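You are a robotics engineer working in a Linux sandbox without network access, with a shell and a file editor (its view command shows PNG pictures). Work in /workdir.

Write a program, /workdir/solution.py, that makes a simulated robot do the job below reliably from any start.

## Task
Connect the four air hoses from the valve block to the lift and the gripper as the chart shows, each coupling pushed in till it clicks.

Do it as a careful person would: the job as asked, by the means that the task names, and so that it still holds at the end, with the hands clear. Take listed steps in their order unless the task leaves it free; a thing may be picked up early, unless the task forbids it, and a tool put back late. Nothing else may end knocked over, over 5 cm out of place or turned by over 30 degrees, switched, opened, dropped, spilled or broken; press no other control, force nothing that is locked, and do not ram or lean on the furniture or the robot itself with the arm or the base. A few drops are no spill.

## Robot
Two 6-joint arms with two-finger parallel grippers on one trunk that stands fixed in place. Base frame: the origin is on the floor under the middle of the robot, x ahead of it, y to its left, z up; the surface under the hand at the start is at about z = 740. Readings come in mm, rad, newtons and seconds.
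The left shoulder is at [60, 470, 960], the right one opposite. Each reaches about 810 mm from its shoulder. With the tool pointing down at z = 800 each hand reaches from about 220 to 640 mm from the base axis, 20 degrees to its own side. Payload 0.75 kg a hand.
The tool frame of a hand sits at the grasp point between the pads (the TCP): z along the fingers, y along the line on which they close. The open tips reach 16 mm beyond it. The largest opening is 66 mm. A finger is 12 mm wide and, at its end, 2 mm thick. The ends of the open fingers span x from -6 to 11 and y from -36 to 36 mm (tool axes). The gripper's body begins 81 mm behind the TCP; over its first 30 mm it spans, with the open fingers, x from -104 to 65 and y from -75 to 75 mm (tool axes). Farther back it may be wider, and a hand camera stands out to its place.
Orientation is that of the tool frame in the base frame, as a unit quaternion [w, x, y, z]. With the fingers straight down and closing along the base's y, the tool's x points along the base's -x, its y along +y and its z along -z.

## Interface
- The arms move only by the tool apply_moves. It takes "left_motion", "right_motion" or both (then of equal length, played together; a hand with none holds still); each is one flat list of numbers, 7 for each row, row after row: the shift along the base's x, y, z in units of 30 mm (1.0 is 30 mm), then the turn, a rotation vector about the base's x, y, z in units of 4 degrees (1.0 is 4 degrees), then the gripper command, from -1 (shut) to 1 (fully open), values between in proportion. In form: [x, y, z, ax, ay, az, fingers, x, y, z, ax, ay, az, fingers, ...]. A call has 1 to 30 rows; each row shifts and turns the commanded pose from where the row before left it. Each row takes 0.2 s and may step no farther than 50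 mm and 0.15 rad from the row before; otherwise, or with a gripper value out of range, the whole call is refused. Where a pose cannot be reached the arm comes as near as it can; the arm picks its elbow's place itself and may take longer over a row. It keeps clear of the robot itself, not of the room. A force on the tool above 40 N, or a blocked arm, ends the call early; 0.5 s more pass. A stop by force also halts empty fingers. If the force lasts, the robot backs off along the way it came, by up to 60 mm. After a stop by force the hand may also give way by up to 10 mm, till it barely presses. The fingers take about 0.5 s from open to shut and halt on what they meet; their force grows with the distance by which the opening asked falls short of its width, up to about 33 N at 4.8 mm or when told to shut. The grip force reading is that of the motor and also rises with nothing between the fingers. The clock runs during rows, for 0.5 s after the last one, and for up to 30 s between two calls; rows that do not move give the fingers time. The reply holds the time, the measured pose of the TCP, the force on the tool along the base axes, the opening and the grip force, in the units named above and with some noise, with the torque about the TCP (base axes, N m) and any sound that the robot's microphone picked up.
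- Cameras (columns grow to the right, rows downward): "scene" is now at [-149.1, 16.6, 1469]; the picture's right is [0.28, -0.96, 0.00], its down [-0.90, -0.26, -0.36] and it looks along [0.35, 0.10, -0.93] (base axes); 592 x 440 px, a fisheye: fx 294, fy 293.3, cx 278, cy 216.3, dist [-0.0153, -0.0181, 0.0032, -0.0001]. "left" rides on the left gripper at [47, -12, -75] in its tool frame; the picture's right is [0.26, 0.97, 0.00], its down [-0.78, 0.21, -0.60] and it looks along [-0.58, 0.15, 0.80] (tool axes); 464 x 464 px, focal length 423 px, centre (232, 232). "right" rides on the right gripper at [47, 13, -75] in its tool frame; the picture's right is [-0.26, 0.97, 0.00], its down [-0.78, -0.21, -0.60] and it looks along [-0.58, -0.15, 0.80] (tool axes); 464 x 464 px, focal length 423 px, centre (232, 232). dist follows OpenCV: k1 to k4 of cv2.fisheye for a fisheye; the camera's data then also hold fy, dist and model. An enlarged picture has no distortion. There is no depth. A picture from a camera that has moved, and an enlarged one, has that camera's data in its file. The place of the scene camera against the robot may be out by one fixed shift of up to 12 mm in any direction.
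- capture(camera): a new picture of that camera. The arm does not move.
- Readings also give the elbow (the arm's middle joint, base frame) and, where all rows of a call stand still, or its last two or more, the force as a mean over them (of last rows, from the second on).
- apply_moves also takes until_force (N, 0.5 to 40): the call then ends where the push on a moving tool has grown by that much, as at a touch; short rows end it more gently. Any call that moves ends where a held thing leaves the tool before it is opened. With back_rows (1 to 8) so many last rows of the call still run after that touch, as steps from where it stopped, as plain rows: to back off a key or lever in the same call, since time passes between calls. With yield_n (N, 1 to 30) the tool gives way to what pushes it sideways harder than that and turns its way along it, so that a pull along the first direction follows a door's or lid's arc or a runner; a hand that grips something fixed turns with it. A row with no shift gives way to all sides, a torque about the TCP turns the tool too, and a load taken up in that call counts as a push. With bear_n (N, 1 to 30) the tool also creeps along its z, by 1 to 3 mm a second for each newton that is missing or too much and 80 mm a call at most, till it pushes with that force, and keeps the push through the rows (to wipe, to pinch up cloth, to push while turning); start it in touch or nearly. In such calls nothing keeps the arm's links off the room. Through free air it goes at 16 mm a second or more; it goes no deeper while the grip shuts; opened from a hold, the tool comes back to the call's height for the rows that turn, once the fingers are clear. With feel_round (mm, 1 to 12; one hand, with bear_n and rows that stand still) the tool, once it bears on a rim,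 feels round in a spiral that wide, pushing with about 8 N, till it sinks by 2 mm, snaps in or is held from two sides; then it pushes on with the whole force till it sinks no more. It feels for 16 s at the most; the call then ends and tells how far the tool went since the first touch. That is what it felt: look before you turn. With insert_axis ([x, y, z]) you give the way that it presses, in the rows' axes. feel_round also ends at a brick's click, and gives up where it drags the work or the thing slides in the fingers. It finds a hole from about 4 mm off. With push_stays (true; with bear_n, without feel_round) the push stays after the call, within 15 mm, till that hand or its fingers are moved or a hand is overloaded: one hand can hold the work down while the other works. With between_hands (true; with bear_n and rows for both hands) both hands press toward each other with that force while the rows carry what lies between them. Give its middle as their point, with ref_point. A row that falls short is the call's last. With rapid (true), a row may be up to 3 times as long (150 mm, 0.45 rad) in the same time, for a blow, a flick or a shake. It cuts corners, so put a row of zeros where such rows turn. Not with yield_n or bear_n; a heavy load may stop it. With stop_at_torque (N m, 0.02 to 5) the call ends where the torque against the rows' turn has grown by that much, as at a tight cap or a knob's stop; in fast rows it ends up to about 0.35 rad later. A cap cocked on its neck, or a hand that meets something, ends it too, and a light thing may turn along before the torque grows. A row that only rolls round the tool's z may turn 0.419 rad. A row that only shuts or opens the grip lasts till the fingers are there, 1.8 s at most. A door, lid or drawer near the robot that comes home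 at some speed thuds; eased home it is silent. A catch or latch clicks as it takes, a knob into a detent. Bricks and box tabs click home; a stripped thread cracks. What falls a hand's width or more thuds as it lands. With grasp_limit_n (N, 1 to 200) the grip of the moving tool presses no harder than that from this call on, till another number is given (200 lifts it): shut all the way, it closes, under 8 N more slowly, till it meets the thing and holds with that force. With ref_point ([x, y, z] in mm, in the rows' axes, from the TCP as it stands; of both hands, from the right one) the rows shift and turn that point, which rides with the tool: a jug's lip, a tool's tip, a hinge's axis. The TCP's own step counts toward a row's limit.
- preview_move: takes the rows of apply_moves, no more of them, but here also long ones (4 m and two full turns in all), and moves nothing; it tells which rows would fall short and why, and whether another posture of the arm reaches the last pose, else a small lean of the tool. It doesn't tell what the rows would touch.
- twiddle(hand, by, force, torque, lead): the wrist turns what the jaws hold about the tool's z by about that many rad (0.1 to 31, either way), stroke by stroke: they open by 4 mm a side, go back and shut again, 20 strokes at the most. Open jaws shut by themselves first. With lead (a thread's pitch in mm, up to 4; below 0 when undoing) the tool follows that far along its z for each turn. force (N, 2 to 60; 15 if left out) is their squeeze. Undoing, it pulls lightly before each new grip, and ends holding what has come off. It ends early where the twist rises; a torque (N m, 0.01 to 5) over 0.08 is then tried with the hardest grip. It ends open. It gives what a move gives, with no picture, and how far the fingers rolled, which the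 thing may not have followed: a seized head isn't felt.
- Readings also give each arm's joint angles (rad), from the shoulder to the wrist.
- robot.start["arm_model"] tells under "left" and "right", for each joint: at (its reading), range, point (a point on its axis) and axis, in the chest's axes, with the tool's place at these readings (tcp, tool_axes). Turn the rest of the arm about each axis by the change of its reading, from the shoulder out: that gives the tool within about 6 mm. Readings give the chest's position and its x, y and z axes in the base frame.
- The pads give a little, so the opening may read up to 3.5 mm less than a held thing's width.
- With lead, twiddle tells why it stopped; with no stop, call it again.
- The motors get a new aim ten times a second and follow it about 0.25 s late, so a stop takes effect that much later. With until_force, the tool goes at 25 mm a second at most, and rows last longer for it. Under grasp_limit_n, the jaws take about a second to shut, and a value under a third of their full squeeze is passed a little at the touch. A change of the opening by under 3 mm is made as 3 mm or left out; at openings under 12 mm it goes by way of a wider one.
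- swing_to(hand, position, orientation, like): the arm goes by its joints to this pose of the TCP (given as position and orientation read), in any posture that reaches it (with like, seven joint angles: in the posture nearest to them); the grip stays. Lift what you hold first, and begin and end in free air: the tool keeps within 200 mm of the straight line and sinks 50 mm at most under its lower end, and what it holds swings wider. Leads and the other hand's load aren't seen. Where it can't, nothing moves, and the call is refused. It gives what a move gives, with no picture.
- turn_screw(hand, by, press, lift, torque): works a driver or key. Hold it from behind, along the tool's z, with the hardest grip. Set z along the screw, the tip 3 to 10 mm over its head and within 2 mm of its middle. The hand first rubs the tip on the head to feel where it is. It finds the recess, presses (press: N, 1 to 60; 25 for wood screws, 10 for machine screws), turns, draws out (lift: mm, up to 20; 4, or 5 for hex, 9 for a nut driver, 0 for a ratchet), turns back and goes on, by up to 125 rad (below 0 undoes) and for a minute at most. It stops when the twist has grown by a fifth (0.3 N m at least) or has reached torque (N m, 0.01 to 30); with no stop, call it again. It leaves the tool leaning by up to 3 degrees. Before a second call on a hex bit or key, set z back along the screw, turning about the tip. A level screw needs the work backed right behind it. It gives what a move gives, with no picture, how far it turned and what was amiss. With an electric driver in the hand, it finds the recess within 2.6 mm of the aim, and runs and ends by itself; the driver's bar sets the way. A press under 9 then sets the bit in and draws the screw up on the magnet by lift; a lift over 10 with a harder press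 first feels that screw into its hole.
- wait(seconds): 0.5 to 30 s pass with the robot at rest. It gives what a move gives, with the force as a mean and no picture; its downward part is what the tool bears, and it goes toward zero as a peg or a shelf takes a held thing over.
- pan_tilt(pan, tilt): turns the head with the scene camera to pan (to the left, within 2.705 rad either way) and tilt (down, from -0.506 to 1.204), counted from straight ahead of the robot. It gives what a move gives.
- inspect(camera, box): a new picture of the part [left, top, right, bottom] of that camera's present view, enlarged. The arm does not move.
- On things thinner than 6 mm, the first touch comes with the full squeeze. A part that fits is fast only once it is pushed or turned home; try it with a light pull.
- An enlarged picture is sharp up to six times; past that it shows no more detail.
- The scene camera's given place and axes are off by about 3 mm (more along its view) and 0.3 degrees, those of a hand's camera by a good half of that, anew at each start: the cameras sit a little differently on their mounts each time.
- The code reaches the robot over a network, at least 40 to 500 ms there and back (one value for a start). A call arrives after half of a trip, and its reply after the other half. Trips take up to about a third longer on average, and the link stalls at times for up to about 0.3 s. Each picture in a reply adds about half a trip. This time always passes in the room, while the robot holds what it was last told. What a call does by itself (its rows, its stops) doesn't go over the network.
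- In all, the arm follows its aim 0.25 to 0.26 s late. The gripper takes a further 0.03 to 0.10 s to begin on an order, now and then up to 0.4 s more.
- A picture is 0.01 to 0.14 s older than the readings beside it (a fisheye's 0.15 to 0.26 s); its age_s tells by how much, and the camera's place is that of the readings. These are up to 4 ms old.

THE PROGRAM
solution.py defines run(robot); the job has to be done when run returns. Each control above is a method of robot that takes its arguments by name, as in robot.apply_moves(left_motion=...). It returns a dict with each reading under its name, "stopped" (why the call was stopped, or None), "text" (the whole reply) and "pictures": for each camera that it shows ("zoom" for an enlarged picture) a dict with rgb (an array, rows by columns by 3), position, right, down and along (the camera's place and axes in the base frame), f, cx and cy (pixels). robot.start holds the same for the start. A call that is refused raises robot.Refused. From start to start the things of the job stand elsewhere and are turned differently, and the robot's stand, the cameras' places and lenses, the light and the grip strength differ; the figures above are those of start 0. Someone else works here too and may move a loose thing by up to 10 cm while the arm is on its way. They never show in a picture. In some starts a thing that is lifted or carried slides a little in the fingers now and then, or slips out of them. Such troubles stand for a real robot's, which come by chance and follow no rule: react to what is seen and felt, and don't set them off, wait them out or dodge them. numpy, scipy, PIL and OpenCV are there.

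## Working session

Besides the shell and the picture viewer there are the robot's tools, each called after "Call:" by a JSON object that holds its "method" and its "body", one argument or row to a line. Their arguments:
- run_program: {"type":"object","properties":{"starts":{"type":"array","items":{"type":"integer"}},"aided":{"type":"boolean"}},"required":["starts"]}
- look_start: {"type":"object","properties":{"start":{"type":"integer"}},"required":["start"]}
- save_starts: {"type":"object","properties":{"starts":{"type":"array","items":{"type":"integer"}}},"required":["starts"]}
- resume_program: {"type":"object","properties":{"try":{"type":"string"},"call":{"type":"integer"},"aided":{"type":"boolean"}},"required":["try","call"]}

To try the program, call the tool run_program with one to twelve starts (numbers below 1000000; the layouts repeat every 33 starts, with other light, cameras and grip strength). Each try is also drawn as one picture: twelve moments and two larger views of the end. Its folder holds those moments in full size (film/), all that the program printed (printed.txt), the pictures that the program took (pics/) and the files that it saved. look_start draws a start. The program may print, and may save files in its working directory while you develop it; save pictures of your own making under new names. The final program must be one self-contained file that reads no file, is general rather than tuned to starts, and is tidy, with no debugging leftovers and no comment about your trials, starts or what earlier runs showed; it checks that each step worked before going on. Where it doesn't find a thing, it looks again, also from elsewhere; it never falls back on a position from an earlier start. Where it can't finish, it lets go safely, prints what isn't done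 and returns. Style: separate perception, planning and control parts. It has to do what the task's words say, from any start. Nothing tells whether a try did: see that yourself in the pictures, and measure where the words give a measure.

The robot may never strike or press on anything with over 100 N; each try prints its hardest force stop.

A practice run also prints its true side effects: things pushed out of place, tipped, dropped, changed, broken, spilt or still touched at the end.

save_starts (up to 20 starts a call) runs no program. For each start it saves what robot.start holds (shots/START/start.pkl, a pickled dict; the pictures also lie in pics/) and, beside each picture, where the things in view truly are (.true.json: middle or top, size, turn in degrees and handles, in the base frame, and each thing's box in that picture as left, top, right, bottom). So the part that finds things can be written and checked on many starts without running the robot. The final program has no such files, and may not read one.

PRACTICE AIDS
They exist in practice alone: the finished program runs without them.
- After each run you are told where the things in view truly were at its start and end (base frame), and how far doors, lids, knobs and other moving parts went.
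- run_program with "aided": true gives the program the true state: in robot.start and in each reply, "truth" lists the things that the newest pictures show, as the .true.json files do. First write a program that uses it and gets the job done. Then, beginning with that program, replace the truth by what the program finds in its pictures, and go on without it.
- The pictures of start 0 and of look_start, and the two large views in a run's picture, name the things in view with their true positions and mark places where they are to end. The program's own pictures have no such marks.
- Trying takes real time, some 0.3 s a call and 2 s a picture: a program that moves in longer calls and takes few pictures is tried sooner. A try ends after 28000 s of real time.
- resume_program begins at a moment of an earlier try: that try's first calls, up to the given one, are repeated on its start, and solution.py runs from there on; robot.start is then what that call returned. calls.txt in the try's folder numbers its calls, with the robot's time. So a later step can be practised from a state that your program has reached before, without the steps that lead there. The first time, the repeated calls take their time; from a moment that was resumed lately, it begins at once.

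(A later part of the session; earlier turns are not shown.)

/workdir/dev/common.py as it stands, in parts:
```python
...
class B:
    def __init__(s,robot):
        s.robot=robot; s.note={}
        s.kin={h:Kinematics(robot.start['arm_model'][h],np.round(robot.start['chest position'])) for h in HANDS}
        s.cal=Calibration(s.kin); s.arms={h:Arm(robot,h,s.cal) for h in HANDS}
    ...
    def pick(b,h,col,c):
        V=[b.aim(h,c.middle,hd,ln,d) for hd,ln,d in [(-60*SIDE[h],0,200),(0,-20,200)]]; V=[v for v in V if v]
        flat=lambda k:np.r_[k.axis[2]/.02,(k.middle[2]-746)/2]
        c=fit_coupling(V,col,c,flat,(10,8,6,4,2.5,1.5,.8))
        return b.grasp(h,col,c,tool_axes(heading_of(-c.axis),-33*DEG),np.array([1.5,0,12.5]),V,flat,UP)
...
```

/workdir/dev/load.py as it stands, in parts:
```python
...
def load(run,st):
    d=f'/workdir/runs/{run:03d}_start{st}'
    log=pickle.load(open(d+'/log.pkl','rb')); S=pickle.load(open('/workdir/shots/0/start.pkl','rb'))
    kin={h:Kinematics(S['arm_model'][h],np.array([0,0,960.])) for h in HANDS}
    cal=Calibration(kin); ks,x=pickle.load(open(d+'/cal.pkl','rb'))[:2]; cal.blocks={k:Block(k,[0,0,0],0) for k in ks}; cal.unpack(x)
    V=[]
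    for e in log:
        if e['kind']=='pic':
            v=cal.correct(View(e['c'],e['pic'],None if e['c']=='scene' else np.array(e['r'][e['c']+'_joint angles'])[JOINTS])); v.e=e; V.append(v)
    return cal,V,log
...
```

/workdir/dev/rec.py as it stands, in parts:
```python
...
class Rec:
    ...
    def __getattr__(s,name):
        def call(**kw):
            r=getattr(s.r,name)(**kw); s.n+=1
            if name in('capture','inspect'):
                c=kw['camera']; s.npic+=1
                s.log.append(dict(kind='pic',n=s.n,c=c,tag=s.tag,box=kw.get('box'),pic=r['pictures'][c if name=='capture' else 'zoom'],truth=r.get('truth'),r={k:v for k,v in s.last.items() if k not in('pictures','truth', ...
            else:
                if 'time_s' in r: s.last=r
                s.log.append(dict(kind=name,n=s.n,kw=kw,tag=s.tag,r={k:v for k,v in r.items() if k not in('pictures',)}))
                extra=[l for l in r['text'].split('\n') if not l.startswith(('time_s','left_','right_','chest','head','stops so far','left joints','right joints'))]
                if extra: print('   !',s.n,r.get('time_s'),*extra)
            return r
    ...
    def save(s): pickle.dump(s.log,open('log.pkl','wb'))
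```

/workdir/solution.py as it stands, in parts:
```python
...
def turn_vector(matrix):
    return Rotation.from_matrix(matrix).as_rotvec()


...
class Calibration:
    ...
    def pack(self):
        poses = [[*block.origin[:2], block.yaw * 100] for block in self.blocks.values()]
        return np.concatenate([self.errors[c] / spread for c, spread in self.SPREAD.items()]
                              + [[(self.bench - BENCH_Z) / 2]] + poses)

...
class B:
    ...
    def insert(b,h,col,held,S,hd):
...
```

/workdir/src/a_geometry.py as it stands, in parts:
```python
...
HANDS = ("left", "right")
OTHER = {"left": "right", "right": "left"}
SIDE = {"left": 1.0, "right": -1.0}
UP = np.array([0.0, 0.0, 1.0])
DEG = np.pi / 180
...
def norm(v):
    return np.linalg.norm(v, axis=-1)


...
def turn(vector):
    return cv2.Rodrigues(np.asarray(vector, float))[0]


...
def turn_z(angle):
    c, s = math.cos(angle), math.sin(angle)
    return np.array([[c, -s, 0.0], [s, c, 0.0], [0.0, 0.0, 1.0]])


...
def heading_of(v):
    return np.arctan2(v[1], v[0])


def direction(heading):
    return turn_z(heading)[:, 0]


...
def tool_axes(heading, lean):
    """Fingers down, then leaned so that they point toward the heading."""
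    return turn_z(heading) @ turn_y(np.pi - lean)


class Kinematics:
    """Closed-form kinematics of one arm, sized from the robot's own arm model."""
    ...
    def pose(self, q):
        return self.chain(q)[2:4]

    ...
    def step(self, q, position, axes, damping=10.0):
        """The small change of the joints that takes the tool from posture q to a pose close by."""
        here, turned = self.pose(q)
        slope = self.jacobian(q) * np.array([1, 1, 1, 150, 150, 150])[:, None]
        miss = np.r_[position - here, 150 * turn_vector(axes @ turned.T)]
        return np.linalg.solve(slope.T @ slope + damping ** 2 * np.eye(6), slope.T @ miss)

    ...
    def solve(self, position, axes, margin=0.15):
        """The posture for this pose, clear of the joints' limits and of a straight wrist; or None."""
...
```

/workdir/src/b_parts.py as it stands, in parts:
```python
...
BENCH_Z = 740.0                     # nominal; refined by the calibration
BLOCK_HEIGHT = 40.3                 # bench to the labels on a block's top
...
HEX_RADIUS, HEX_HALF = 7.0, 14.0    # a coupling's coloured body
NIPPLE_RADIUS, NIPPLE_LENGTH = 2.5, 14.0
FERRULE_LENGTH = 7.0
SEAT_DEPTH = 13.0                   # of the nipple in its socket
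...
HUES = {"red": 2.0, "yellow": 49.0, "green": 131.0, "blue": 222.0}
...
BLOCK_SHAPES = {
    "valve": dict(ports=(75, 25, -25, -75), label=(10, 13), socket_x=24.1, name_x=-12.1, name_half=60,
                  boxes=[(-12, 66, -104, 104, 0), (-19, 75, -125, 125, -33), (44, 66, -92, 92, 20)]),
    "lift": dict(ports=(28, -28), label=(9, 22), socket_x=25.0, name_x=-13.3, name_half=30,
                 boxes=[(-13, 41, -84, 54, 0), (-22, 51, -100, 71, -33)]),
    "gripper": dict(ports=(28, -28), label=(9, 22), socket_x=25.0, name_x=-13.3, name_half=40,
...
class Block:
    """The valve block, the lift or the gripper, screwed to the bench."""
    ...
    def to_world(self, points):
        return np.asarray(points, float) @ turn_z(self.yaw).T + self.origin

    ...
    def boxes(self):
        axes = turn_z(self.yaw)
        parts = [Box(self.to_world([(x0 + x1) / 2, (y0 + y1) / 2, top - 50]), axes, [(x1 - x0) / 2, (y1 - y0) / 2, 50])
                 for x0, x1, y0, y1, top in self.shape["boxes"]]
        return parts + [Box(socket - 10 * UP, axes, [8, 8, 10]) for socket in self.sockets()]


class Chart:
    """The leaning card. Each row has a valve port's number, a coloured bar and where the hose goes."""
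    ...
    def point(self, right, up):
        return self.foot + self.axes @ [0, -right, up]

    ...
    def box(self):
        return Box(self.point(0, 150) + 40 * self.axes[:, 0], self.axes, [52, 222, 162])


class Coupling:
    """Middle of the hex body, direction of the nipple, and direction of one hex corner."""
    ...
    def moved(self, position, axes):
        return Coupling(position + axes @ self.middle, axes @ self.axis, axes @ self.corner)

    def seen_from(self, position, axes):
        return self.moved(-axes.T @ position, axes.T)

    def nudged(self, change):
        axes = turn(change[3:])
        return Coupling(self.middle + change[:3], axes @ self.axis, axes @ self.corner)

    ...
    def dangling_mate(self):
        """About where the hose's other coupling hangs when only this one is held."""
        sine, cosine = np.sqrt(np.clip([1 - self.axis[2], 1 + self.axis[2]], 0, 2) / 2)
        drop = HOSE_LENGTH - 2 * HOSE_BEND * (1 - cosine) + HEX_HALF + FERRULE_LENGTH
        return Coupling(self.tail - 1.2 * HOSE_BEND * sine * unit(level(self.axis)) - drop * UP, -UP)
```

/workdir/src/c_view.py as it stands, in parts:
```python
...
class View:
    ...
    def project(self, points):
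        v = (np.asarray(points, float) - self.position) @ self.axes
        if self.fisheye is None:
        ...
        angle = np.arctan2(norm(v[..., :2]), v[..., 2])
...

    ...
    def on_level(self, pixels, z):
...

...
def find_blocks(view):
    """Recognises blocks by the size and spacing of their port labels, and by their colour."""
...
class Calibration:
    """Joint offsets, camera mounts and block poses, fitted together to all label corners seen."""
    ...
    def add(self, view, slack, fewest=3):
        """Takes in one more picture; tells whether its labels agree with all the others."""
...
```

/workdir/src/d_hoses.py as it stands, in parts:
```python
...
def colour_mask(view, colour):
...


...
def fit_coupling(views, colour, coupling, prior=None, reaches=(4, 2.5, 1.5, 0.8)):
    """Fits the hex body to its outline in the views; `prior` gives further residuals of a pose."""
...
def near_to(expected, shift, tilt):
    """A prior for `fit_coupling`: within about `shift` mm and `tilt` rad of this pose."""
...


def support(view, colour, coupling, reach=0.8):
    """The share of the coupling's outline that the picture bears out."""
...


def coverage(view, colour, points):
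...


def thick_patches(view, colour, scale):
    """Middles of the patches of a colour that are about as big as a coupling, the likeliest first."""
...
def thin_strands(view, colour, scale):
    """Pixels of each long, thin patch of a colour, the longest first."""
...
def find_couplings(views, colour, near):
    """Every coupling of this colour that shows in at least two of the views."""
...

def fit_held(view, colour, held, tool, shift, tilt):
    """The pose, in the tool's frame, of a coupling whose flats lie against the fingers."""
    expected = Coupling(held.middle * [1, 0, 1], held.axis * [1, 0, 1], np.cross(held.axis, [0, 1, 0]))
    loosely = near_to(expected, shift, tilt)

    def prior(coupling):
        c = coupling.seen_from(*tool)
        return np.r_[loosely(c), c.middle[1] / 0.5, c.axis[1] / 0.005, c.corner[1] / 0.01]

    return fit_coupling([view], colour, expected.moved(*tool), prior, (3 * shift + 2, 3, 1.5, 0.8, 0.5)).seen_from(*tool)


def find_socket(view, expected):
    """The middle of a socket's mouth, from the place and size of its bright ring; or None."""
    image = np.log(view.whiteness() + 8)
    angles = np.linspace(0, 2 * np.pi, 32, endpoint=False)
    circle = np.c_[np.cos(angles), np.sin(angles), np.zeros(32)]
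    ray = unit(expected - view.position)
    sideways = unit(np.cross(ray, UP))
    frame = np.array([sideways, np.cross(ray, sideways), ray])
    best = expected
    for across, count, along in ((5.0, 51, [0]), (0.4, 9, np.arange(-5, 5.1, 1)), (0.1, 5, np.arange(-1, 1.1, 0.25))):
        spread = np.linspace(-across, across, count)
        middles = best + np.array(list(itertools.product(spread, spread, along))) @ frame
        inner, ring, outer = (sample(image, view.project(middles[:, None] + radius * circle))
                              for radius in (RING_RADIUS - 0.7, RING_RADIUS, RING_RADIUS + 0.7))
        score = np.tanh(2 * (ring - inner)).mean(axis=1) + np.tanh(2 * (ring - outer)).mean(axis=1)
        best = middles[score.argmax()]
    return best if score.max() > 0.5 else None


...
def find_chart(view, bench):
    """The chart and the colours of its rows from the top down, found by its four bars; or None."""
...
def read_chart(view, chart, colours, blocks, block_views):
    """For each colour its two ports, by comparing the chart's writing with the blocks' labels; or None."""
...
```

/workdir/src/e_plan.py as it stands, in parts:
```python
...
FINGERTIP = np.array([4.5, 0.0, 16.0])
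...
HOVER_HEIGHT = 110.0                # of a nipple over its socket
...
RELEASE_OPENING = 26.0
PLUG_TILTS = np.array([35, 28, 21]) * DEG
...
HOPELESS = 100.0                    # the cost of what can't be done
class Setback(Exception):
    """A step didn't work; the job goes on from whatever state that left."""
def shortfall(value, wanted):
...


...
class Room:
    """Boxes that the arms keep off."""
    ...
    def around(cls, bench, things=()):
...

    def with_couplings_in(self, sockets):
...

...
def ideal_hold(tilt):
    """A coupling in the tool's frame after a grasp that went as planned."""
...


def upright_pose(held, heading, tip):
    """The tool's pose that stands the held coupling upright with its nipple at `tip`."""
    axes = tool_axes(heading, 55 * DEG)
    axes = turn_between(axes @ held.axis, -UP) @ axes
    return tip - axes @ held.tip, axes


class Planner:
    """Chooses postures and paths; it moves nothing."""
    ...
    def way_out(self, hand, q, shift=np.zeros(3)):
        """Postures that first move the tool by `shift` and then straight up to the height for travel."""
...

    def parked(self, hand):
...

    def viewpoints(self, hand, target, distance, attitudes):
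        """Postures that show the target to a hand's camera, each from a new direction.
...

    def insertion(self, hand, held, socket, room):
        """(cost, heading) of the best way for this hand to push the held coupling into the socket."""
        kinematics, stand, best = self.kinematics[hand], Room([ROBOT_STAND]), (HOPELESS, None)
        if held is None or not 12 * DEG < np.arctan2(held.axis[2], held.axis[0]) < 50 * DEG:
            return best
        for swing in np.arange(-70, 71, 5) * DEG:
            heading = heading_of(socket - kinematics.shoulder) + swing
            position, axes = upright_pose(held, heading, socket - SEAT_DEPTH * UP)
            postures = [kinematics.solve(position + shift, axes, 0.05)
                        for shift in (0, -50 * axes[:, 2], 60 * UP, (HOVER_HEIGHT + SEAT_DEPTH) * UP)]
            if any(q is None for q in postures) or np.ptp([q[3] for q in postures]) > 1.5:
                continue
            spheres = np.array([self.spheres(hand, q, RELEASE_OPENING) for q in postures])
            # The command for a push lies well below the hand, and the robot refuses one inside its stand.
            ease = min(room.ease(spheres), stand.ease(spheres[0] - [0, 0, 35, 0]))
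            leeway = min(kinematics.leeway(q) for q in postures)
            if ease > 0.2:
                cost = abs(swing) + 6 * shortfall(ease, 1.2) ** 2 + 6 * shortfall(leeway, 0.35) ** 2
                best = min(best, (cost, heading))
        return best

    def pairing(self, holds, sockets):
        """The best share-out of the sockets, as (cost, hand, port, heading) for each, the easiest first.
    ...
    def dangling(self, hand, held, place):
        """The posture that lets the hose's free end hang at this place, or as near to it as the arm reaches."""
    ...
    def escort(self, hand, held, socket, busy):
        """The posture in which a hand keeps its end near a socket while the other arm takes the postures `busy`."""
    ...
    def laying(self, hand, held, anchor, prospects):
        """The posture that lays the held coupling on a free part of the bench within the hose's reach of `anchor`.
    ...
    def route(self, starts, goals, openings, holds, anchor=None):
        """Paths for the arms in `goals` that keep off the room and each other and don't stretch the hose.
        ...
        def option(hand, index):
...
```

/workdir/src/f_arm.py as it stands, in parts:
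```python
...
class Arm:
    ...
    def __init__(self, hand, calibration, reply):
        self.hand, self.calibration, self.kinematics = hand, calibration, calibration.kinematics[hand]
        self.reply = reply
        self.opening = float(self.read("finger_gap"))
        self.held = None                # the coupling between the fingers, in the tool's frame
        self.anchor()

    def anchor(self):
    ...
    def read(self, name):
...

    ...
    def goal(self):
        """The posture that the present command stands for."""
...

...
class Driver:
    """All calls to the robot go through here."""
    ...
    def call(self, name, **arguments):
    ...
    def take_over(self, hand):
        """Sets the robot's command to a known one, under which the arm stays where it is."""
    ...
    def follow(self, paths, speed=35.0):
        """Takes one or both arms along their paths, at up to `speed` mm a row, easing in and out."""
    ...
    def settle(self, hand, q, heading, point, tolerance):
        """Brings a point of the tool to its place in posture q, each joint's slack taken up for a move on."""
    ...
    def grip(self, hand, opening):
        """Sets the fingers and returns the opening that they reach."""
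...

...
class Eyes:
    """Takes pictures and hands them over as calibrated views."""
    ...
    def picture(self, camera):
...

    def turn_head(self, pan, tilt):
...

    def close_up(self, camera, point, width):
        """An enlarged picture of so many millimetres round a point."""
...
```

```bash
cd /workdir; cat > src/g_job.py <<'E'


# ======================================================================================
# The job
# ======================================================================================

CALIBRATION_VIEWS = [(10, -15), (-30, 5), (50, 5), (10, 25), (-35, 35), (70, 25), (-70, 10), (0, -40)]
BENCH_VIEWS = [(0, -25), (40, 0), (-40, 0), (0, 10), (80, -5), (-80, -5), (0, -48)]
AIR_VIEWS = [(-25, 45), (25, 45), (0, 25), (-50, 40), (50, 40)]
IDEAL_HOLDS = [ideal_hold(tilt) for tilt in PLUG_TILTS]
NUDGES = [(0, 0), (2.5, 0), (-2.5, 0), (0, 2), (0, -2), (5, 0), (-5, 0)]     # along and across the line of sight


class Job:
    """Each hose is lifted by one end, caught at the other by the second hand, and plugged in at both."""

    def __init__(self, robot):
        chest = np.round(robot.start["chest position"])
        kinematics = {hand: Kinematics(robot.start["arm_model"][hand], chest) for hand in HANDS}
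        self.calibration = Calibration(kinematics)
        self.driver = Driver(robot, self.calibration)
        self.arms = self.driver.arms
        self.eyes = Eyes(self.driver, self.calibration, robot.start)
        self.planner = Planner(kinematics, self.eyes.mounts)
        self.chart, self.wiring, self.plugged = None, {}, set()
        self.colour, self.failed_grasps = None, []

    # ---- What is known

    def socket(self, port):
        return self.calibration.blocks[port[0]].sockets()[port[1]]

    def open_sockets(self):
        return {port: self.socket(port) for port in self.wiring[self.colour] if port not in self.plugged}

    def plugged_end(self):
        """Where the present hose leaves the coupling that is plugged in already, if one is."""
        height = NIPPLE_LENGTH - SEAT_DEPTH + 2 * HEX_HALF + FERRULE_LENGTH
        return next((self.socket(port) + height * UP for port in self.wiring.get(self.colour, ()) if port in self.plugged), None)

    def holds(self):
        return {hand: arm.held for hand, arm in self.arms.items() if arm.held is not None}

    def update_room(self):
        things = [box for block in self.calibration.blocks.values() for box in block.boxes()] + [self.chart.box()]
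        self.planner.bench = self.calibration.bench
        self.planner.room = Room.around(self.calibration.bench, things).with_couplings_in(map(self.socket, self.plugged))

    # ---- Moving

    def go(self, goals, speed=40.0):
        starts = {hand: arm.goal() for hand, arm in self.arms.items()}
        openings = {hand: max(arm.opening, 12) for hand, arm in self.arms.items()}
        self.driver.follow(self.planner.route(starts, goals, openings, self.holds(), self.plugged_end()), speed)
        if any(self.arms[hand].read("finger_gap") < 4 for hand in self.holds()):
            raise Setback("a coupling slipped out of the fingers")

    def posture_for(self, hand, position, axes):
        q = self.arms[hand].kinematics.solve(position, axes, 0.0)
        if q is None:
            raise Setback("a pose is out of reach")
        return q

    def park(self, hands):
        goals = {hand: self.planner.parked(hand) for hand in hands}
        goals = {hand: q for hand, q in goals.items() if np.abs(q - self.arms[hand].goal()).max() > 0.2}
        if goals:
            self.go(goals)

    def let_go(self, hand):
        """Opens the fingers a little, draws them back and raises the hand."""
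        arm = self.arms[hand]
        arm.held = None
        if arm.opening == 0:
            self.driver.grip(hand, RELEASE_OPENING)
        self.driver.follow({hand: self.planner.way_out(hand, arm.goal(), -45 * arm.pose()[1][:, 2])}, 18)

    # ---- Getting to know the bench

    def survey(self):
        """Finds the three blocks and reads the chart, with the head turned another way if need be."""
        for pan, tilt in ((0, 0.9), (0, 0.8), (0.25, 0.85), (-0.25, 0.85)):
            self.eyes.turn_head(pan, tilt)
            self.calibration.blocks, self.calibration.sightings = self.locate_blocks(), []
            blocks = self.calibration.blocks
            views = {kind: self.eyes.close_up("scene", block.origin, 260) for kind, block in blocks.items()}
            if sum(self.calibration.add(view, 0.03, 2) for view in views.values()) < len(BLOCK_SHAPES):
                continue
            for aside, width in ((0, 660), (0, 900), (200, 660), (-200, 660)):
                view = self.eyes.close_up("scene", blocks["valve"].to_world([240, aside, 80]), width)
                found = find_chart(view, self.calibration.bench)
                self.wiring = found and read_chart(view, *found, blocks, views) or {}
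                if self.wiring:
                    self.chart = found[0]
                    return self.update_room()
        raise Setback("the blocks or the chart couldn't be made out")

    def locate_blocks(self):
        blocks = {}
        for x, y, width in ((420, 0, 700), (420, 150, 500), (420, -150, 500), (600, 0, 550), (420, 0, 900)):
            blocks = find_blocks(self.eyes.close_up("scene", np.array([x, y, BENCH_Z + BLOCK_HEIGHT]), width)) | blocks
            if len(blocks) == len(BLOCK_SHAPES):
                break
        return blocks

    def calibrate(self, hand):
        """Shows the blocks' labels to a hand's camera from several sides, which tells how its joints misread."""
        blocks, shoulder = self.calibration.blocks, self.arms[hand].kinematics.shoulder
        near = min((blocks[kind].origin for kind in ("lift", "gripper")), key=lambda origin: norm(origin - shoulder))
        accepted = 0
        for share, distance in ((0.5, 300), (0.2, 340), (0.7, 340)):
            target = near + share * (blocks["valve"].origin - near)
            for q in self.planner.viewpoints(hand, target, distance, CALIBRATION_VIEWS):
                self.go({hand: q})
                accepted += self.calibration.add(self.eyes.picture(hand), 0.2)
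                if accepted == 5:
                    self.update_room()
                    return self.park([hand])
        raise Setback(f"the {hand} hand's camera doesn't see the blocks")

    # ---- Taking hold

    def look_for(self, hand, spot, distance, attitudes):
        """Views of a spot and the present hose's loose couplings there."""
        views, couplings = [], []
        for q in itertools.islice(self.planner.viewpoints(hand, spot, distance, attitudes), 4):
            self.go({hand: q})
            views.append(self.eyes.picture(hand))
            couplings = [c for c in find_couplings(views, self.colour, spot)
                         if all(norm(c.tip - self.socket(port)) > 20 for port in self.plugged)]
            if couplings or colour_mask(views[0], self.colour).sum() < 50:
                break
        return views, couplings

    def pick_up(self):
        """Takes a loose coupling of the present hose from where it lies."""
        self.park(HANDS)
        found = find_chart(self.eyes.close_up("scene", self.chart.point(0, 120), 720), self.calibration.bench)
        self.chart = found[0] if found else self.chart
        self.update_room()
        overviews = [self.eyes.close_up("scene", np.array([400, y, self.calibration.bench]), 620) for y in (0, 360, -360)]
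        prospects = self.planner.prospects(HANDS, self.open_sockets(), IDEAL_HOLDS)
        options = []
        for spot in search_spots(overviews, self.colour, self.calibration.bench, self.chart):
            hand = "left" if spot[1] > 0 else "right"
            self.park([OTHER[hand]])
            self.arms[hand].opening = 66
            views, couplings = self.look_for(hand, spot, 240, BENCH_VIEWS)
            for coupling in couplings:
                grasp = self.planner.grasp(coupling, prospects, functools.partial(clutter, views))
                if grasp is not None:
                    failures = sum(norm(coupling.middle - place) < 15 for place in self.failed_grasps)
                    options.append((grasp.cost + 5 * failures, grasp, coupling, views))
            if len(options) >= len(self.open_sockets()) or any(o[0] < min(prospects.values()) + 20 for o in options):
                break
        if not options:
            raise Setback("no coupling lies within reach")
        _, grasp, coupling, views = min(options, key=lambda option: option[0])
        self.park([OTHER[grasp.hand]])
        self.take(grasp, coupling, views)

    def take(self, grasp, coupling, views):
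        """Closes in on a coupling, looks at it again from close by, grips it and lifts it."""
        hand, arm, approach = grasp.hand, self.arms[grasp.hand], grasp.approach(coupling)

        def short_of_it(distance):
            position, axes = grasp.pose(coupling)
            return self.posture_for(hand, position - distance * approach, axes)

        way_in = self.planner.way_out(hand, short_of_it(28), -17 * approach)[::-1]
        arm.opening = grasp.opening
        self.go({hand: way_in[0]})
        self.driver.follow({hand: way_in}, 20)
        close = self.eyes.close_up(hand, coupling.middle, 70)
        coupling = fit_coupling([view for view in views if view.camera == hand] + [close], self.colour, coupling,
                                near_to(coupling, 3.0, 0.1), (8, 5, 3, 1.5, 0.8))
        if support(close, self.colour, coupling, 1.5) < 0.5:
            raise Setback("the coupling isn't where it was")
        self.driver.settle(hand, short_of_it(16), approach, FINGERTIP, 1.0)
        self.driver.follow({hand: [short_of_it(0)]}, 4)
        expected = coupling.seen_from(*arm.pose())
        if not 11.3 < self.driver.grip(hand, 0) < 14.8:
            self.failed_grasps.append(coupling.middle)
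            raise Setback("the fingers didn't close on the coupling's body")
        arm.held, arm.firm = expected, True
        self.driver.follow({hand: self.planner.way_out(hand, arm.goal())}, 20)

    def take_other_end(self, holder):
        """Holds the hose up so that its other end hangs free, and takes that end with the other hand."""
        arm, taker, bench = self.arms[holder], OTHER[holder], self.calibration.bench
        shown = self.planner.dangling(holder, arm.held, np.array([330, 70 * SIDE[holder], bench + 215]))
        hanging = arm.held.moved(*arm.kinematics.pose(shown)).dangling_mate()
        prospects = self.planner.prospects([taker], self.open_sockets(), [arm.held] if pluggable(arm.held) else IDEAL_HOLDS)
        if self.arms[taker].held is None:
            x, y, _ = arm.coupling().dangling_mate().middle
            self.go({holder: self.planner.dangling(holder, arm.held, np.array([max(x, 280), y, bench + 200]))}, 30)
            self.go({holder: shown}, 20)
        else:
            heading = heading_of(hanging.middle - self.arms[taker].kinematics.shoulder)
            self.go({holder: shown, taker: self.posture_for(taker, hanging.middle + 25 * UP, tool_axes(heading, 35 * DEG))}, 25)
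            self.let_go(taker)
        self.wait_for_rest(hanging.middle)
        self.arms[taker].opening = 66
        views, couplings = self.look_for(taker, hanging.middle, 200, AIR_VIEWS)
        grasps = [(self.planner.grasp(coupling, prospects), coupling) for coupling in couplings[:1]]
        if not grasps or grasps[0][0] is None:
            raise Setback("the hose's free end doesn't hang where it can be taken")
        self.take(*grasps[0], views)

    def wait_for_rest(self, place):
        """Waits until the coupling that hangs there has stopped swinging."""
        for _ in range(6):
            self.driver.call("wait", seconds=10)
            views = [self.eyes.close_up("scene", place, 160) for _ in range(3)]
            patches = [thick_patches(view, self.colour, view.scale(place))[:1] for view in views]
            if all(patches) and np.ptp(patches, axis=0).max() < 0.8 * views[0].scale(place):
                return

    def check_hold(self, hand):
        """Measures how the coupling sits in the fingers; returns that, or None if the hold is no good."""
        arm = self.arms[hand]
        seen = fit_held(self.eyes.close_up(hand, arm.coupling().middle, 56), self.colour, arm.held, arm.pose())
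        arm.held = seen or arm.held
        arm.firm = arm.firm and seen is not None and arm.read("finger_gap") > 10.5
        return arm.held if arm.firm else None

    def lay_down(self, hand, prospects=None):
        arm, anchor = self.arms[hand], self.plugged_end()
        q = self.planner.laying(hand, arm.held, arm.coupling().middle if anchor is None else anchor, prospects)
        way_in = self.planner.way_out(hand, q)[::-1]
        self.go({hand: way_in[0]})
        self.driver.follow({hand: way_in}, 15)
        self.let_go(hand)

    # ---- Plugging in

    def plug(self, hand, port, heading):
        arm, other, socket = self.arms[hand], OTHER[hand], self.socket(port)

        def nipple_at(point):
            return self.posture_for(hand, *upright_pose(arm.held, heading, point))

        goals = {hand: nipple_at(socket + HOVER_HEIGHT * UP)}
        if other in self.holds():
            goals[other] = self.planner.escort(other, self.arms[other].held, socket, [goals[hand], nipple_at(socket)])
        self.go(goals, 30)
        self.driver.follow({hand: [nipple_at(socket + height * UP) for height in (90, 65, 40, 16)]}, 15)
        for nudge in NUDGES:
            if self.check_hold(hand) is None or self.planner.insertion(hand, arm.held, socket, self.planner.room, heading)[1] is None:
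                raise Setback("the coupling has shifted in the fingers")
            mouth = find_socket(self.eyes.close_up(hand, socket, 28), socket)
            mouth = (socket if mouth is None else mouth) + turn_z(heading) @ [*nudge, 0]
            self.driver.settle(hand, nipple_at(mouth + 6 * UP), -UP, arm.held.tip, 0.8)
            self.driver.follow({hand: [nipple_at(mouth - 5 * UP)]}, 2)
            if self.push_home(hand, port, mouth, upright_pose(arm.held, heading, mouth)[1]):
                self.let_go(hand)
                self.update_room()
                return self.park([hand])
            self.driver.follow({hand: [nipple_at(mouth + 16 * UP)]}, 5)
        arm.firm = False
        raise Setback("the coupling won't go into its socket")

    def push_home(self, hand, port, mouth, axes):
        """Pushes ever harder until the latch clicks, and tries it with a light pull; tells whether it holds."""
        bear, clicks = functools.partial(self.driver.bear, hand), self.driver.clicks
        try:
            for force in (4, 8):
                tip = bear(mouth, axes, force)
            if mouth[2] - tip[2] > 3:
                rocks = [turn(2 * DEG * direction(quarter * np.pi / 2)) @ axes for quarter in range(4)]
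                pushes = [(axes, f) for f in (11, 14, 16, 18, 20)] + [(rock, f) for f in (20, 23) for rock in rocks]
                for turned, force in itertools.takewhile(lambda _: self.driver.clicks == clicks, pushes):
                    bear(tip, turned, force)
                bear(tip, axes, 9)
            rested, pulled, _ = (bear(tip, axes, force) for force in (0, -5, 0))
            if pulled[2] - rested[2] > 6:
                clicks = self.driver.clicks
        finally:
            if self.driver.clicks > clicks:
                self.plugged.add(port)
                self.arms[hand].held = None
        return port in self.plugged

    # ---- The order of things

    def advance(self):
        """Takes the next step for the present hose, by what the hands hold and what is plugged in."""
        sockets, holders = self.open_sockets(), list(self.holds())
        if not holders:
            return self.pick_up()
        if len(holders) < len(sockets):
            return self.take_other_end(holders[0])
        plan = self.planner.pairing({hand: [self.check_hold(hand)] for hand in holders}, sockets)
        possible = [step for step in plan if step[0] < HOPELESS]
        if len(possible) < len(holders) == 2:
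            at_best = self.planner.pairing({hand: IDEAL_HOLDS for hand in holders}, sockets)
            if sum(step[0] < HOPELESS for step in at_best) > len(possible):
                return self.take_other_end(OTHER[plan[-1][1]])
        if possible:
            return self.plug(*possible[-1][1:])
        return self.lay_down(holders[0], self.planner.prospects(HANDS, sockets, IDEAL_HOLDS))

    def recover(self):
        """Brings both hands back into free air; one that has lost its coupling is opened and parked."""
        for hand, arm in self.arms.items():
            with contextlib.suppress(Setback):
                self.driver.take_over(hand)
            if arm.held is not None and arm.read("finger_gap") > 4:
                self.driver.follow({hand: self.planner.way_out(hand, arm.goal())}, 15)
            elif arm.opening < 66:
                self.let_go(hand)
        self.park(set(HANDS) - set(self.holds()))

    def connect(self, colour):
        self.colour, self.failed_grasps, troubled = colour, [], False
        for _ in range(24):
            try:
                if troubled:
                    self.recover()
                    troubled = False
                if not self.open_sockets():
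                    return
                self.advance()
            except Setback as setback:
                print(f"{colour} hose: {setback}")
                troubled = True
        self.put_away()

    def put_away(self):
        """Lays down whatever is held and takes the hands clear."""
        with contextlib.suppress(Setback):
            self.recover()
        for hand in self.holds():
            with contextlib.suppress(Setback):
                if len(self.holds()) == 1:
                    self.lay_down(hand)
            with contextlib.suppress(Setback):
                self.let_go(hand)
                self.park([hand])

    def work(self):
        for hand in HANDS:
            self.driver.take_over(hand)
        self.park(HANDS)
        self.survey()
        for hand in HANDS:
            self.calibrate(hand)

        def urgency(colour):
            """Inner valve ports first, while the hand still has room beside them; of those, the farthest first."""
            port = self.wiring[colour][0]
            return abs(BLOCK_SHAPES["valve"]["ports"][port[1]]), -abs(self.socket(port)[1])

        for colour in sorted(self.wiring, key=urgency) * 2:
            self.connect(colour)
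        self.park(HANDS)

    def report(self):
        missing = [f"{colour} hose to {kind} port {index + 1}" for colour, ports in self.wiring.items()
                   for kind, index in ports if (kind, index) not in self.plugged]
        if not self.wiring:
            print("Not done: no hose is connected.")
        else:
            print(f"Not done: {', '.join(missing)}." if missing else "All four hoses are connected.")


def run(robot):
    job = Job(robot)
    try:
        job.work()
    except Setback as setback:
        print(f"Stopped: {setback}")
        job.put_away()
    job.report()
E
python3 - <<'E'
import re
p='/workdir/src/d_hoses.py'; s=open(p).read()
a=s.index('def fit_held'); b=s.index('def find_socket')
s=s[:a]+'''def search_spots(views, colour, bench, chart):
    """Places where the hands' cameras should look for a hose's couplings, the likeliest first."""
    patches, strands = [], []
    for view in views:
        scale = view.scale(view.on_level(view.size / 2, bench))
        card = np.float32(view.project([chart.point(*at) for at in ((-210, 0), (210, 0), (210, 300), (-210, 300))]))

        def on_bench(pixel):
            x, y, _ = view.on_level(pixel, bench)
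            return 150 < x < 720 and abs(y) < 680 and cv2.pointPolygonTest(card, tuple(map(float, pixel)), False) < 0

        patches += [view.on_level(p, bench + HEX_RADIUS) for p in thick_patches(view, colour, scale) if on_bench(p)]
        strands += [view.on_level(s, bench) for s in thin_strands(view, colour, scale) if on_bench(s.mean(axis=0))]
    strands = sorted(strands, key=len, reverse=True)[:3]
    patches.sort(key=lambda patch: not any(norm(strand - patch).min() < 40 for strand in strands))
    ends = [strand[pick(strand[:, 0])] for pick in (np.argmin, np.argmax) for strand in strands]
    anywhere = [np.array([x, y, bench]) for x in (240, 450) for y in (500, 300, 100, -100, -300, -500)]
    spots = []
    for spot in patches[:4] + ends + anywhere:
        if all(norm(spot - earlier) > 40 for earlier in spots):
            spots.append(spot)
    return spots


def clutter(views, points):
    """A cost for the share of these points at which all views show a hose."""
    return 30 * max(np.min([coverage(view, colour, points) for view in views], axis=0).mean() for colour in HUES)


def fit_held(view, colour, held, tool):
    """The pose, in the tool's frame, of a coupling whose flats lie against the fingers; or None."""
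    def fit(guess):
        guess = Coupling(guess.middle * [1, 0, 1], guess.axis * [1, 0, 1], np.cross(guess.axis, [0, 1, 0]))
        loosely = near_to(guess, 2.0, 0.04)

        def prior(coupling):
            c = coupling.seen_from(*tool)
            return np.r_[loosely(c), c.middle[1] / 1.0, c.axis[1] / 0.005, c.corner[1] / 0.01]

        return fit_coupling([view], colour, guess.moved(*tool), prior, (8, 5, 3, 1.5, 0.8, 0.5))

    fits = [fit(held.nudged(np.array([0, 0, 0, 0, tilt * DEG, 0]))) for tilt in (0, 12, -12)]
    scores = [support(view, colour, coupling, 0.3) for coupling in fits] + np.array([0.1, 0, 0])
    return fits[scores.argmax()].seen_from(*tool) if scores.max() > 0.5 else None


'''+s[b:]
open(p,'w').write(s)
p='/workdir/src/e_plan.py'; s=open(p).read()
s=s.replace('''def upright_pose(''','''def pluggable(held):
    """Whether a coupling held like this can be pushed home without the fingers meeting the socket."""
    return (held is not None and 12 * DEG < np.arctan2(held.axis[2], held.axis[0]) < 50 * DEG
            and -8 < (FINGERTIP - held.middle) @ held.axis < 9.5)


def upright_pose(''')
s=s.replace('''    def insertion(self, hand, held, socket, room):
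        """(cost, heading) of the best way for this hand to push the held coupling into the socket."""
''','''    def insertion(self, hand, held, socket, room, only=None):
        """(cost, heading) of the best way to push the held coupling into the socket; or of one heading `only`."""
''')
s=s.replace('''        if held is None or not 12 * DEG < np.arctan2(held.axis[2], held.axis[0]) < 50 * DEG:
            return best
        for swing in np.arange(-70, 71, 5) * DEG:
            heading = heading_of(socket - kinematics.shoulder) + swing
''','''        if not pluggable(held):
            return best
        straight = heading_of(socket - kinematics.shoulder)
        for heading in straight + np.arange(-70, 71, 5) * DEG if only is None else [only]:
''')
s=s.replace("cost = abs(swing) + 6 * shortfall(ease, 1.2)","cost = abs(heading - straight) + 6 * shortfall(ease, 1.2)")
open(p,'w').write(s)
p='/workdir/src/f_arm.py'; s=open(p).read()
s=s.replace("in the tool's frame\n        self.anchor()","in the tool's frame\n        self.firm = False               # whether it is held well enough for plugging\n        self.anchor()")
open(p,'w').write(s)
p='/workdir/src/a_geometry.py'; s=open(p).read()
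open(p,'w').write('import contextlib\n'+s)
E
cat > tmp/t.py <<'E'
exec(open('dev/load.py').read())
import time
S=pickle.load(open('/workdir/shots/0/start.pkl','rb'))
class R: start=S
job=Job(R); pl=job.planner
wiring=dict(yellow=[('valve',0),('lift',1)],green=[('valve',1),('lift',0)],blue=[('valve',2),('gripper',1)],red=[('valve',3),('gripper',0)])
def setup(x,y):
    job.calibration.blocks={'valve':Block('valve',[x,y,780.3],0),'lift':Block('lift',[x-146,y+125,780.3],0),'gripper':Block('gripper',[x-147,y-95,780.3],0)}
    job.chart=Chart([x+90,y,740],0); job.plugged=set(); job.wiring=wiring; job.update_room()
if __name__=='__main__':
  for x,y in [(460,10),(410,-150),(410,65),(500,-150),(570,-50),(570,65),(420,-50)]:
    setup(x,y); print(x,y)
    for c in (['blue','green'] if y<0 else ['green','blue'])+(['red','yellow'] if y<0 else ['yellow','red']):
        job.colour=c; t=time.time()
        print('  ',c,end=' ')
        for H in IDEAL_HOLDS:
            plan=pl.pairing({h:[H] for h in HANDS},job.open_sockets())
            print(' | ',*[f"{h[0]}>{p[0][0]}{p[1]} {cost:.1f} {hd/DEG if hd is not None else 0:.0f}" for cost,h,p,hd in plan],end='')
        print(' %.1fs'%(time.time()-t)); job.plugged|=set(wiring[c]); job.update_room()
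E
cp tmp/t.py dev/plan_test.py; python3 tmp/t.py
```

```text
460 10
   green  |  r>v1 0.4 25 l>l0 0.6 -78 |  l>v1 0.4 -66 r>l0 0.7 86 |  r>v1 0.5 25 l>l0 1.0 -103 0.2s
   blue  |  l>g1 0.4 -90 r>v2 0.4 72 |  l>g1 0.4 -85 r>v2 0.4 72 |  r>g1 0.8 97 l>v2 1.2 -9 0.3s
   yellow  |  l>v0 0.4 -67 r>l1 0.4 89 |  l>v0 0.5 -72 r>l1 1.0 104 |  l>v0 0.6 -72 r>l1 2.1 109 0.3s
   red  |  r>v3 0.4 69 l>g0 0.9 -112 |  r>v3 0.4 64 l>g0 3.3 -77 |  r>v3 0.4 69 l>g0 100.0 0 0.3s
410 -150
   blue  |  r>g1 1.1 101 l>v2 3.1 -70 |  r>g1 1.6 111 l>v2 3.0 -70 |  r>g1 2.4 111 l>v2 3.1 -50 0.1s
   green  |  l>l0 0.4 -89 r>v1 0.8 -2 |  l>l0 0.4 -89 r>v1 0.8 3 |  l>l0 0.6 -94 r>v1 1.9 13 0.3s
   red  |  r>v3 0.4 58 l>g0 1.5 -87 |  r>v3 0.6 68 l>g0 2.6 -87 |  r>v3 1.2 73 l>g0 7.6 -102 0.2s
   yellow  |  l>v0 0.4 -81 r>l1 0.9 111 |  l>v0 0.4 -76 r>l1 4.1 106 |  l>v0 0.5 -71 r>l1 100.0 0 0.3s
410 65
   green  |  r>v1 0.5 81 l>l0 0.9 -98 |  r>v1 0.4 36 l>l0 1.2 -113 |  r>v1 1.1 26 l>l0 1.5 -118 0.2s
   blue  |  l>g1 0.4 -92 r>v2 0.4 79 |  l>g1 0.3 -87 r>v2 0.4 74 |  r>g1 0.7 101 l>v2 1.7 -14 0.3s
   yellow  |  l>v0 0.4 -61 r>l1 0.5 95 |  l>v0 0.5 -71 r>l1 1.2 105 |  l>v0 1.0 -71 r>l1 3.1 110 0.2s
   red  |  r>v3 0.4 76 l>g0 0.8 -109 |  r>v3 0.4 71 l>g0 4.0 -129 |  r>v3 0.5 71 l>g0 100.0 0 0.3s
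500 -150
   blue  |  r>v2 0.4 12 l>g1 100.0 0 |  r>v2 0.6 -3 l>g1 100.0 0 |  r>v2 0.7 -8 l>g1 100.0 0 0.1s
   green  |  l>l0 0.4 -81 r>v1 0.6 2 |  l>l0 0.3 -76 r>v1 0.6 7 |  l>l0 0.5 -81 r>v1 0.5 7 0.3s
   red  |  r>v3 0.5 58 l>g0 4.2 -65 |  r>v3 0.6 63 l>g0 4.0 -55 |  r>v3 0.6 63 l>g0 4.0 -55 0.2s
   yellow  |  r>l1 0.4 33 l>v0 1.2 -65 |  l>v0 1.5 -70 r>l1 2.1 33 |  l>v0 1.8 -70 r>l1 7.2 38 0.3s
570 -50
   blue  |  r>v2 0.4 61 l>g1 3.8 -64 |  r>v2 0.9 71 l>g1 3.2 -69 |  r>v2 1.9 -4 l>g1 3.6 -49 0.2s
   green  |  r>l0 0.6 36 l>v1 1.9 -28 |  l>l0 0.4 -23 r>v1 1.9 10 |  l>l0 0.5 -73 r>v1 2.0 10 0.2s
   red  |  r>v3 0.4 58 l>g0 0.9 -77 |  r>v3 0.5 63 l>g0 0.9 -37 |  r>v3 0.5 63 l>g0 0.9 -42 0.2s
   yellow  |  r>l1 0.4 28 l>v0 0.6 -60 |  r>l1 0.4 33 l>v0 1.5 -70 |  r>l1 0.3 33 l>v0 1.9 -70 0.2s
570 65
   green  |  l>v1 0.4 -10 r>l0 100.0 0 |  l>v1 0.4 -15 r>l0 100.0 0 |  l>v1 0.6 -5 r>l0 100.0 0 0.1s
   blue  |  r>g1 0.4 72 l>v2 1.8 -4 |  r>g1 0.3 27 l>v2 1.4 -9 |  r>g1 0.4 72 l>v2 1.5 -9 0.2s
   yellow  |  l>v0 0.5 -57 r>l1 2.7 48 |  l>v0 0.7 -72 r>l1 2.9 43 |  l>v0 0.9 -72 r>l1 2.6 48 0.2s
   red  |  l>g0 0.4 -26 r>v3 0.9 61 |  l>g0 0.4 -31 r>v3 1.0 61 |  l>g0 0.4 -31 r>v3 1.3 61 0.3s
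420 -50
   blue  |  r>v2 0.4 66 l>g1 0.6 -90 |  r>v2 0.4 71 l>g1 0.5 -90 |  l>v2 0.4 -35 r>g1 1.1 116 0.2s
   green  |  l>v1 0.4 -77 r>l0 0.4 92 |  l>v1 0.4 -72 r>l0 0.4 87 |  l>l0 0.9 -107 r>v1 1.2 9 0.3s
   red  |  r>v3 0.4 62 l>g0 0.4 -93 |  r>v3 0.4 67 l>g0 0.7 -108 |  r>v3 0.7 72 l>g0 3.2 -113 0.3s
   yellow  |  l>v0 0.4 -74 r>l1 0.8 110 |  l>v0 0.4 -69 r>l1 3.5 105 |  l>v0 0.6 -69 r>l1 100.0 0 0.3s
```

```bash
cd /workdir; cat > dev/trace.py <<'E'

# ---- development only
import sys, pickle, time, traceback; sys.path.insert(0,'/workdir/dev')
from rec import Rec
_run=run; _G={}
def _fmt(v):
    if isinstance(v,Coupling): return f"C{v.middle.round(1)}{v.axis.round(2)}"
    if isinstance(v,Grasp): return f"G({v.hand[0]} in{v.inward.round(2)} t{v.tilt/DEG:.0f} f{v.flip} o{v.opening} c{v.cost:.1f})"
    if isinstance(v,View): return f"V{getattr(v,'idx','')}"
    if isinstance(v,np.ndarray): return str(v.round(1)) if v.size<=6 else ''
    if isinstance(v,float): return f"{v:.2f}"
    if isinstance(v,(list,tuple)): return '('+' '.join(map(_fmt,v))+')'
    if isinstance(v,dict): return '' if len(v)>4 else '{'+' '.join(f"{_fmt(k)}:{_fmt(x)}" for k,x in v.items())+'}'
    if isinstance(v,(str,int,bool,type(None),np.bool_)): return str(v)
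    return ''
def _say(*a):
    r=_G['robot']; print(f"{r.n:4d} {r.last['time_s']:6.1f} p{r.npic}",*a,file=_G['f'],flush=True)
def _trace(cls,name,before=True,after=False,extra=None):
    g=globals(); f=getattr(cls,name) if cls else g[name]
    def w(*a,**k):
        if before: _say(name,*map(_fmt,a)); _G['robot'].tag=name
        r=f(*a,**k)
        if after: _say('  ',name,'' if before else ' '.join(map(_fmt,a)),'->',_fmt(r),extra(r,*a) if extra else '')
        return r
    setattr(cls,name,w) if cls else g.__setitem__(name,w)
def _truth(job,p):
    T=[t for t in (_G['robot'].last.get('truth') or []) if t['name']==f'{job.colour} coupling' and norm(np.array(t['centre'])-p)<60]
    return ' '.join(f"T{t['centre']} {t['tilt']}" for t in T[:1])
def _bear(r,d,hand,over,axes,force):
    a=d.arms[hand]; j=_G['job']; F=a.read('mean force' if hand+'_mean force' in a.reply else 'contact_force')
    return f"d{(r-_G['mouth']).round(1)} rot{(turn_vector(a.pose()[1]@axes.T)/DEG).round(1)} F{F.round(0)} gap{a.read('finger_gap')} clk{d.clicks} "+_truth(j,r)
def _settle(r,d,hand,q,heading,point,tol):
    a=d.arms[hand]; P,Q=a.pose(); p,R=a.kinematics.pose(q)
    return f"miss{(P+Q@point-p-R@point).round(1)} trim{(a.trim*1000).round(1)} way{a.way}"
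for n in 'pick_up take take_other_end lay_down plug recover connect let_go calibrate'.split(): _trace(Job,n)
_trace(Job,'look_for',False,True)
_trace(Job,'check_hold',False,True,lambda r,j,h:f"tilt{np.arctan2(j.arms[h].held.axis[2],j.arms[h].held.axis[0])/DEG:.1f} along{(FINGERTIP-j.arms[h].held.middle)@j.arms[h].held.axis:.1f} tip{j.arms[h].held.tip.round(1)}")
_trace(Job,'wait_for_rest',False,True)
_trace(Driver,'grip',False,True,lambda r,d,h,o:f"miss{(d.arms[h].pose()[0]-d.arms[h].kinematics.pose(d.arms[h].goal())[0]).round(1)}")
_trace(None,'find_socket',False,True,lambda r,v,e:'' if r is None else str((r-e).round(1)))
_b=Driver.bear
def _bb(d,hand,over,axes,force):
    r=_b(d,hand,over,axes,force); _say('    bear',force,_bear(r,d,hand,over,axes,force)); return r
Driver.bear=_bb
_s=Driver.settle
def _ss(*a):
    n=_G['robot'].n; r=_s(*a); _say('    settle',_G['robot'].n-n,_settle(r,*a)); return r
Driver.settle=_ss
_p=Job.push_home
def _pp(j,hand,port,mouth,axes):
    _G['mouth']=mouth; r=_p(j,hand,port,mouth,axes); _say('  push_home',port,r); return r
Job.push_home=_pp
_v=Eyes.view
def _vv(e,c,p):
    v=_v(e,c,p); r=_G['robot']; v.idx=r.npic-1; j=_G['job']
    r.log[-1].update(pose=(v.position,v.axes),colour=j.colour,tool={h:a.pose() for h,a in j.arms.items()},held={h:(k.middle,k.axis,k.corner) for h,k in j.holds().items()})
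    return v
Eyes.view=_vv
_i=Job.__init__
def _ii(j,robot): _G['job']=j; _i(j,robot)
Job.__init__=_ii
def _si(s,*a): Exception.__init__(s,*a); _say('SETBACK',*a)
Setback.__init__=_si
def run(robot):
    robot=_G['robot']=Rec(robot); _G['f']=open('trace.txt','w'); robot.say=_say
    try: _run(robot)
    except Exception: _say(traceback.format_exc()); print(traceback.format_exc()[-300:])
    finally:
        j=_G['job']; _say('END',time.process_time()); robot.save(); pickle.dump((list(j.calibration.blocks),j.calibration.pack()),open('cal.pkl','wb'))
E
sed -i "s/if extra: print('   !',s.n,r.get('time_s'),\*extra)/if extra: s.say('   !',*extra)/" dev/rec.py
cat > mk.sh <<'E'
#!/bin/bash
cd /workdir; if [ "$1" = final ]; then cat src/*.py > solution.py; else cat src/*.py dev/trace.py $@ > solution.py; fi; python3 -m pyflakes solution.py 2>/dev/null | head; python3 -c "import ast;ast.parse(open('solution.py').read())"
E
chmod +x mk.sh; ./mk.sh; df -h /workdir | tail -1; du -sh runs
```

```text
/dev/vda        252G  2.1G   80G   3% /
527M	runs
```

Call:
{"method": "run_program", "body": {
  "starts": [0],
  "aided": true
}}

```text
start 0: the program did not end by itself; ended at 14298 s after 6749 calls; force stops 0; side effects: none; picture: runs/020_start0/film.png
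truly, at the start (base frame, mm): yellow hose middle [364.0, 342.0, 743.0]; yellow coupling middle [267.0, 397.0, 746.0], turned -106.0 degrees; yellow coupling middle [252.0, 347.0, 746.0], turned -106.0 degrees; green hose middle [367.0, -253.0, 743.0]; green coupling middle [262.0, -213.0, 746.0], turned -98.0 degrees; green coupling middle [255.0, -264.0, 746.0], turned -98.0 degrees; blue hose middle [485.0, 265.0, 743.0]; blue coupling middle [374.0, 274.0, 746.0], turned -81.0 degrees; blue coupling middle [382.0, 223.0, 746.0], turned -81.0 degrees; red hose middle [530.0, -354.0, 743.0]; red coupling middle [419.0, -352.0, 746.0], turned -78.0 degrees; red coupling middle [429.0, -403.0, 746.0], turned -78.0 degrees
truly, at the end (base frame, mm): yellow hose middle [382.0, 180.0, 788.0]; yellow coupling middle [336.0, 282.0, 748.0], turned -104.0 degrees; yellow coupling middle [339.0, 106.0, 808.0], turned -91.0 degrees; green hose middle [402.0, 115.0, 816.0]; green coupling middle [339.0, 162.0, 808.0], turned 102.0 degrees; green coupling middle [413.0, 103.0, 746.0], turned -96.0 degrees; blue hose middle [486.0, 265.0, 743.0]; blue coupling middle [373.0, 274.0, 746.0], turned -83.0 degrees; blue coupling middle [384.0, 218.0, 746.0], turned -77.0 degrees; red hose middle [530.0, -354.0, 743.0]; red coupling middle [419.0, -352.0, 746.0], turned -78.0 degrees; red coupling middle [429.0, -403.0, 746.0], turned -78.0 degrees
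ch
blue hose: no coupling lies within reach
blue hose: no coupling lies within reach
blue hose: no coupling lies within reach
blue hose: no coupling lies within reach
blue hose: no coupling lies within reach
blue hose: no coupling lies within reach
blue hose: no coupling lies within reach
blue hose: no coupling lies within reach
blue hose: no coupling lies within reach
blue hose: no coupling lies within reach
blue hose: no coupling lies within reach
blue hose: no coupling lies within reach
yellow hose: the coupling won't go into its socket
yellow hose: no coupling lies within reach
yellow hose: no coupling lies within reach
yellow hose: no coupling lies within reach
yellow hose: no coupling lies within reach
yellow hose: no coupling lies within reach
yellow hose: no coupling lies within reach
yellow hose: no coupling lies within reach
yellow hose: no coupling lies within reach
yellow hose: no coupling lies within reach
yellow hose: no coupling lies within reach
yellow hose: no coupling lies within reach
yellow hose: no coupling lies within reach
yellow hose: no coupling lies within reach
yellow hose: no coupling lies within reach
yellow hose: no coupling lies within reach
yellow hose: no coupling lies within reach
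yellow hose: no coupling lies within reach
yellow hose: no coupling lies within reach
yellow hose: no coupling lies within reach
red hose: no coupling lies within reach
red hose: no coupling lies within reach
red hose: no coupling lies within reach
red hose: no coupling lies within reach
red hose: no coupling lies within reach
red hose: no coupling lies within reach
red hose: no coupling lies within reach
red hose: no coupling lies within reach
red hose: no coupling lies within reach
red hose: no coupling lies within reach
red hose: no coupling lies within reach
red hose: no coupling lies within reach
red hose: no coupling lies within reach
red hose: no coupling lies within reach
red hose: no coupling lies within reach
red hose: no coupling lies within reach
red hose: no coupling lies within reach
red hose: no coupling lies within reach
red hose: no coupling lies within reach
red hose: no coupling lies within reach
red hose: no coupling lies within reach
red hose: no coupling lies within reach
red hose: no coupling lies within reach
red hose: no coupling lies within reach
Not done: yellow hose to valve port 1, green hose to valve port 2, blue hose to valve port 3, blue hose to gripper port 2, red hose to valve port 4, red hose to gripper port 1.
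```

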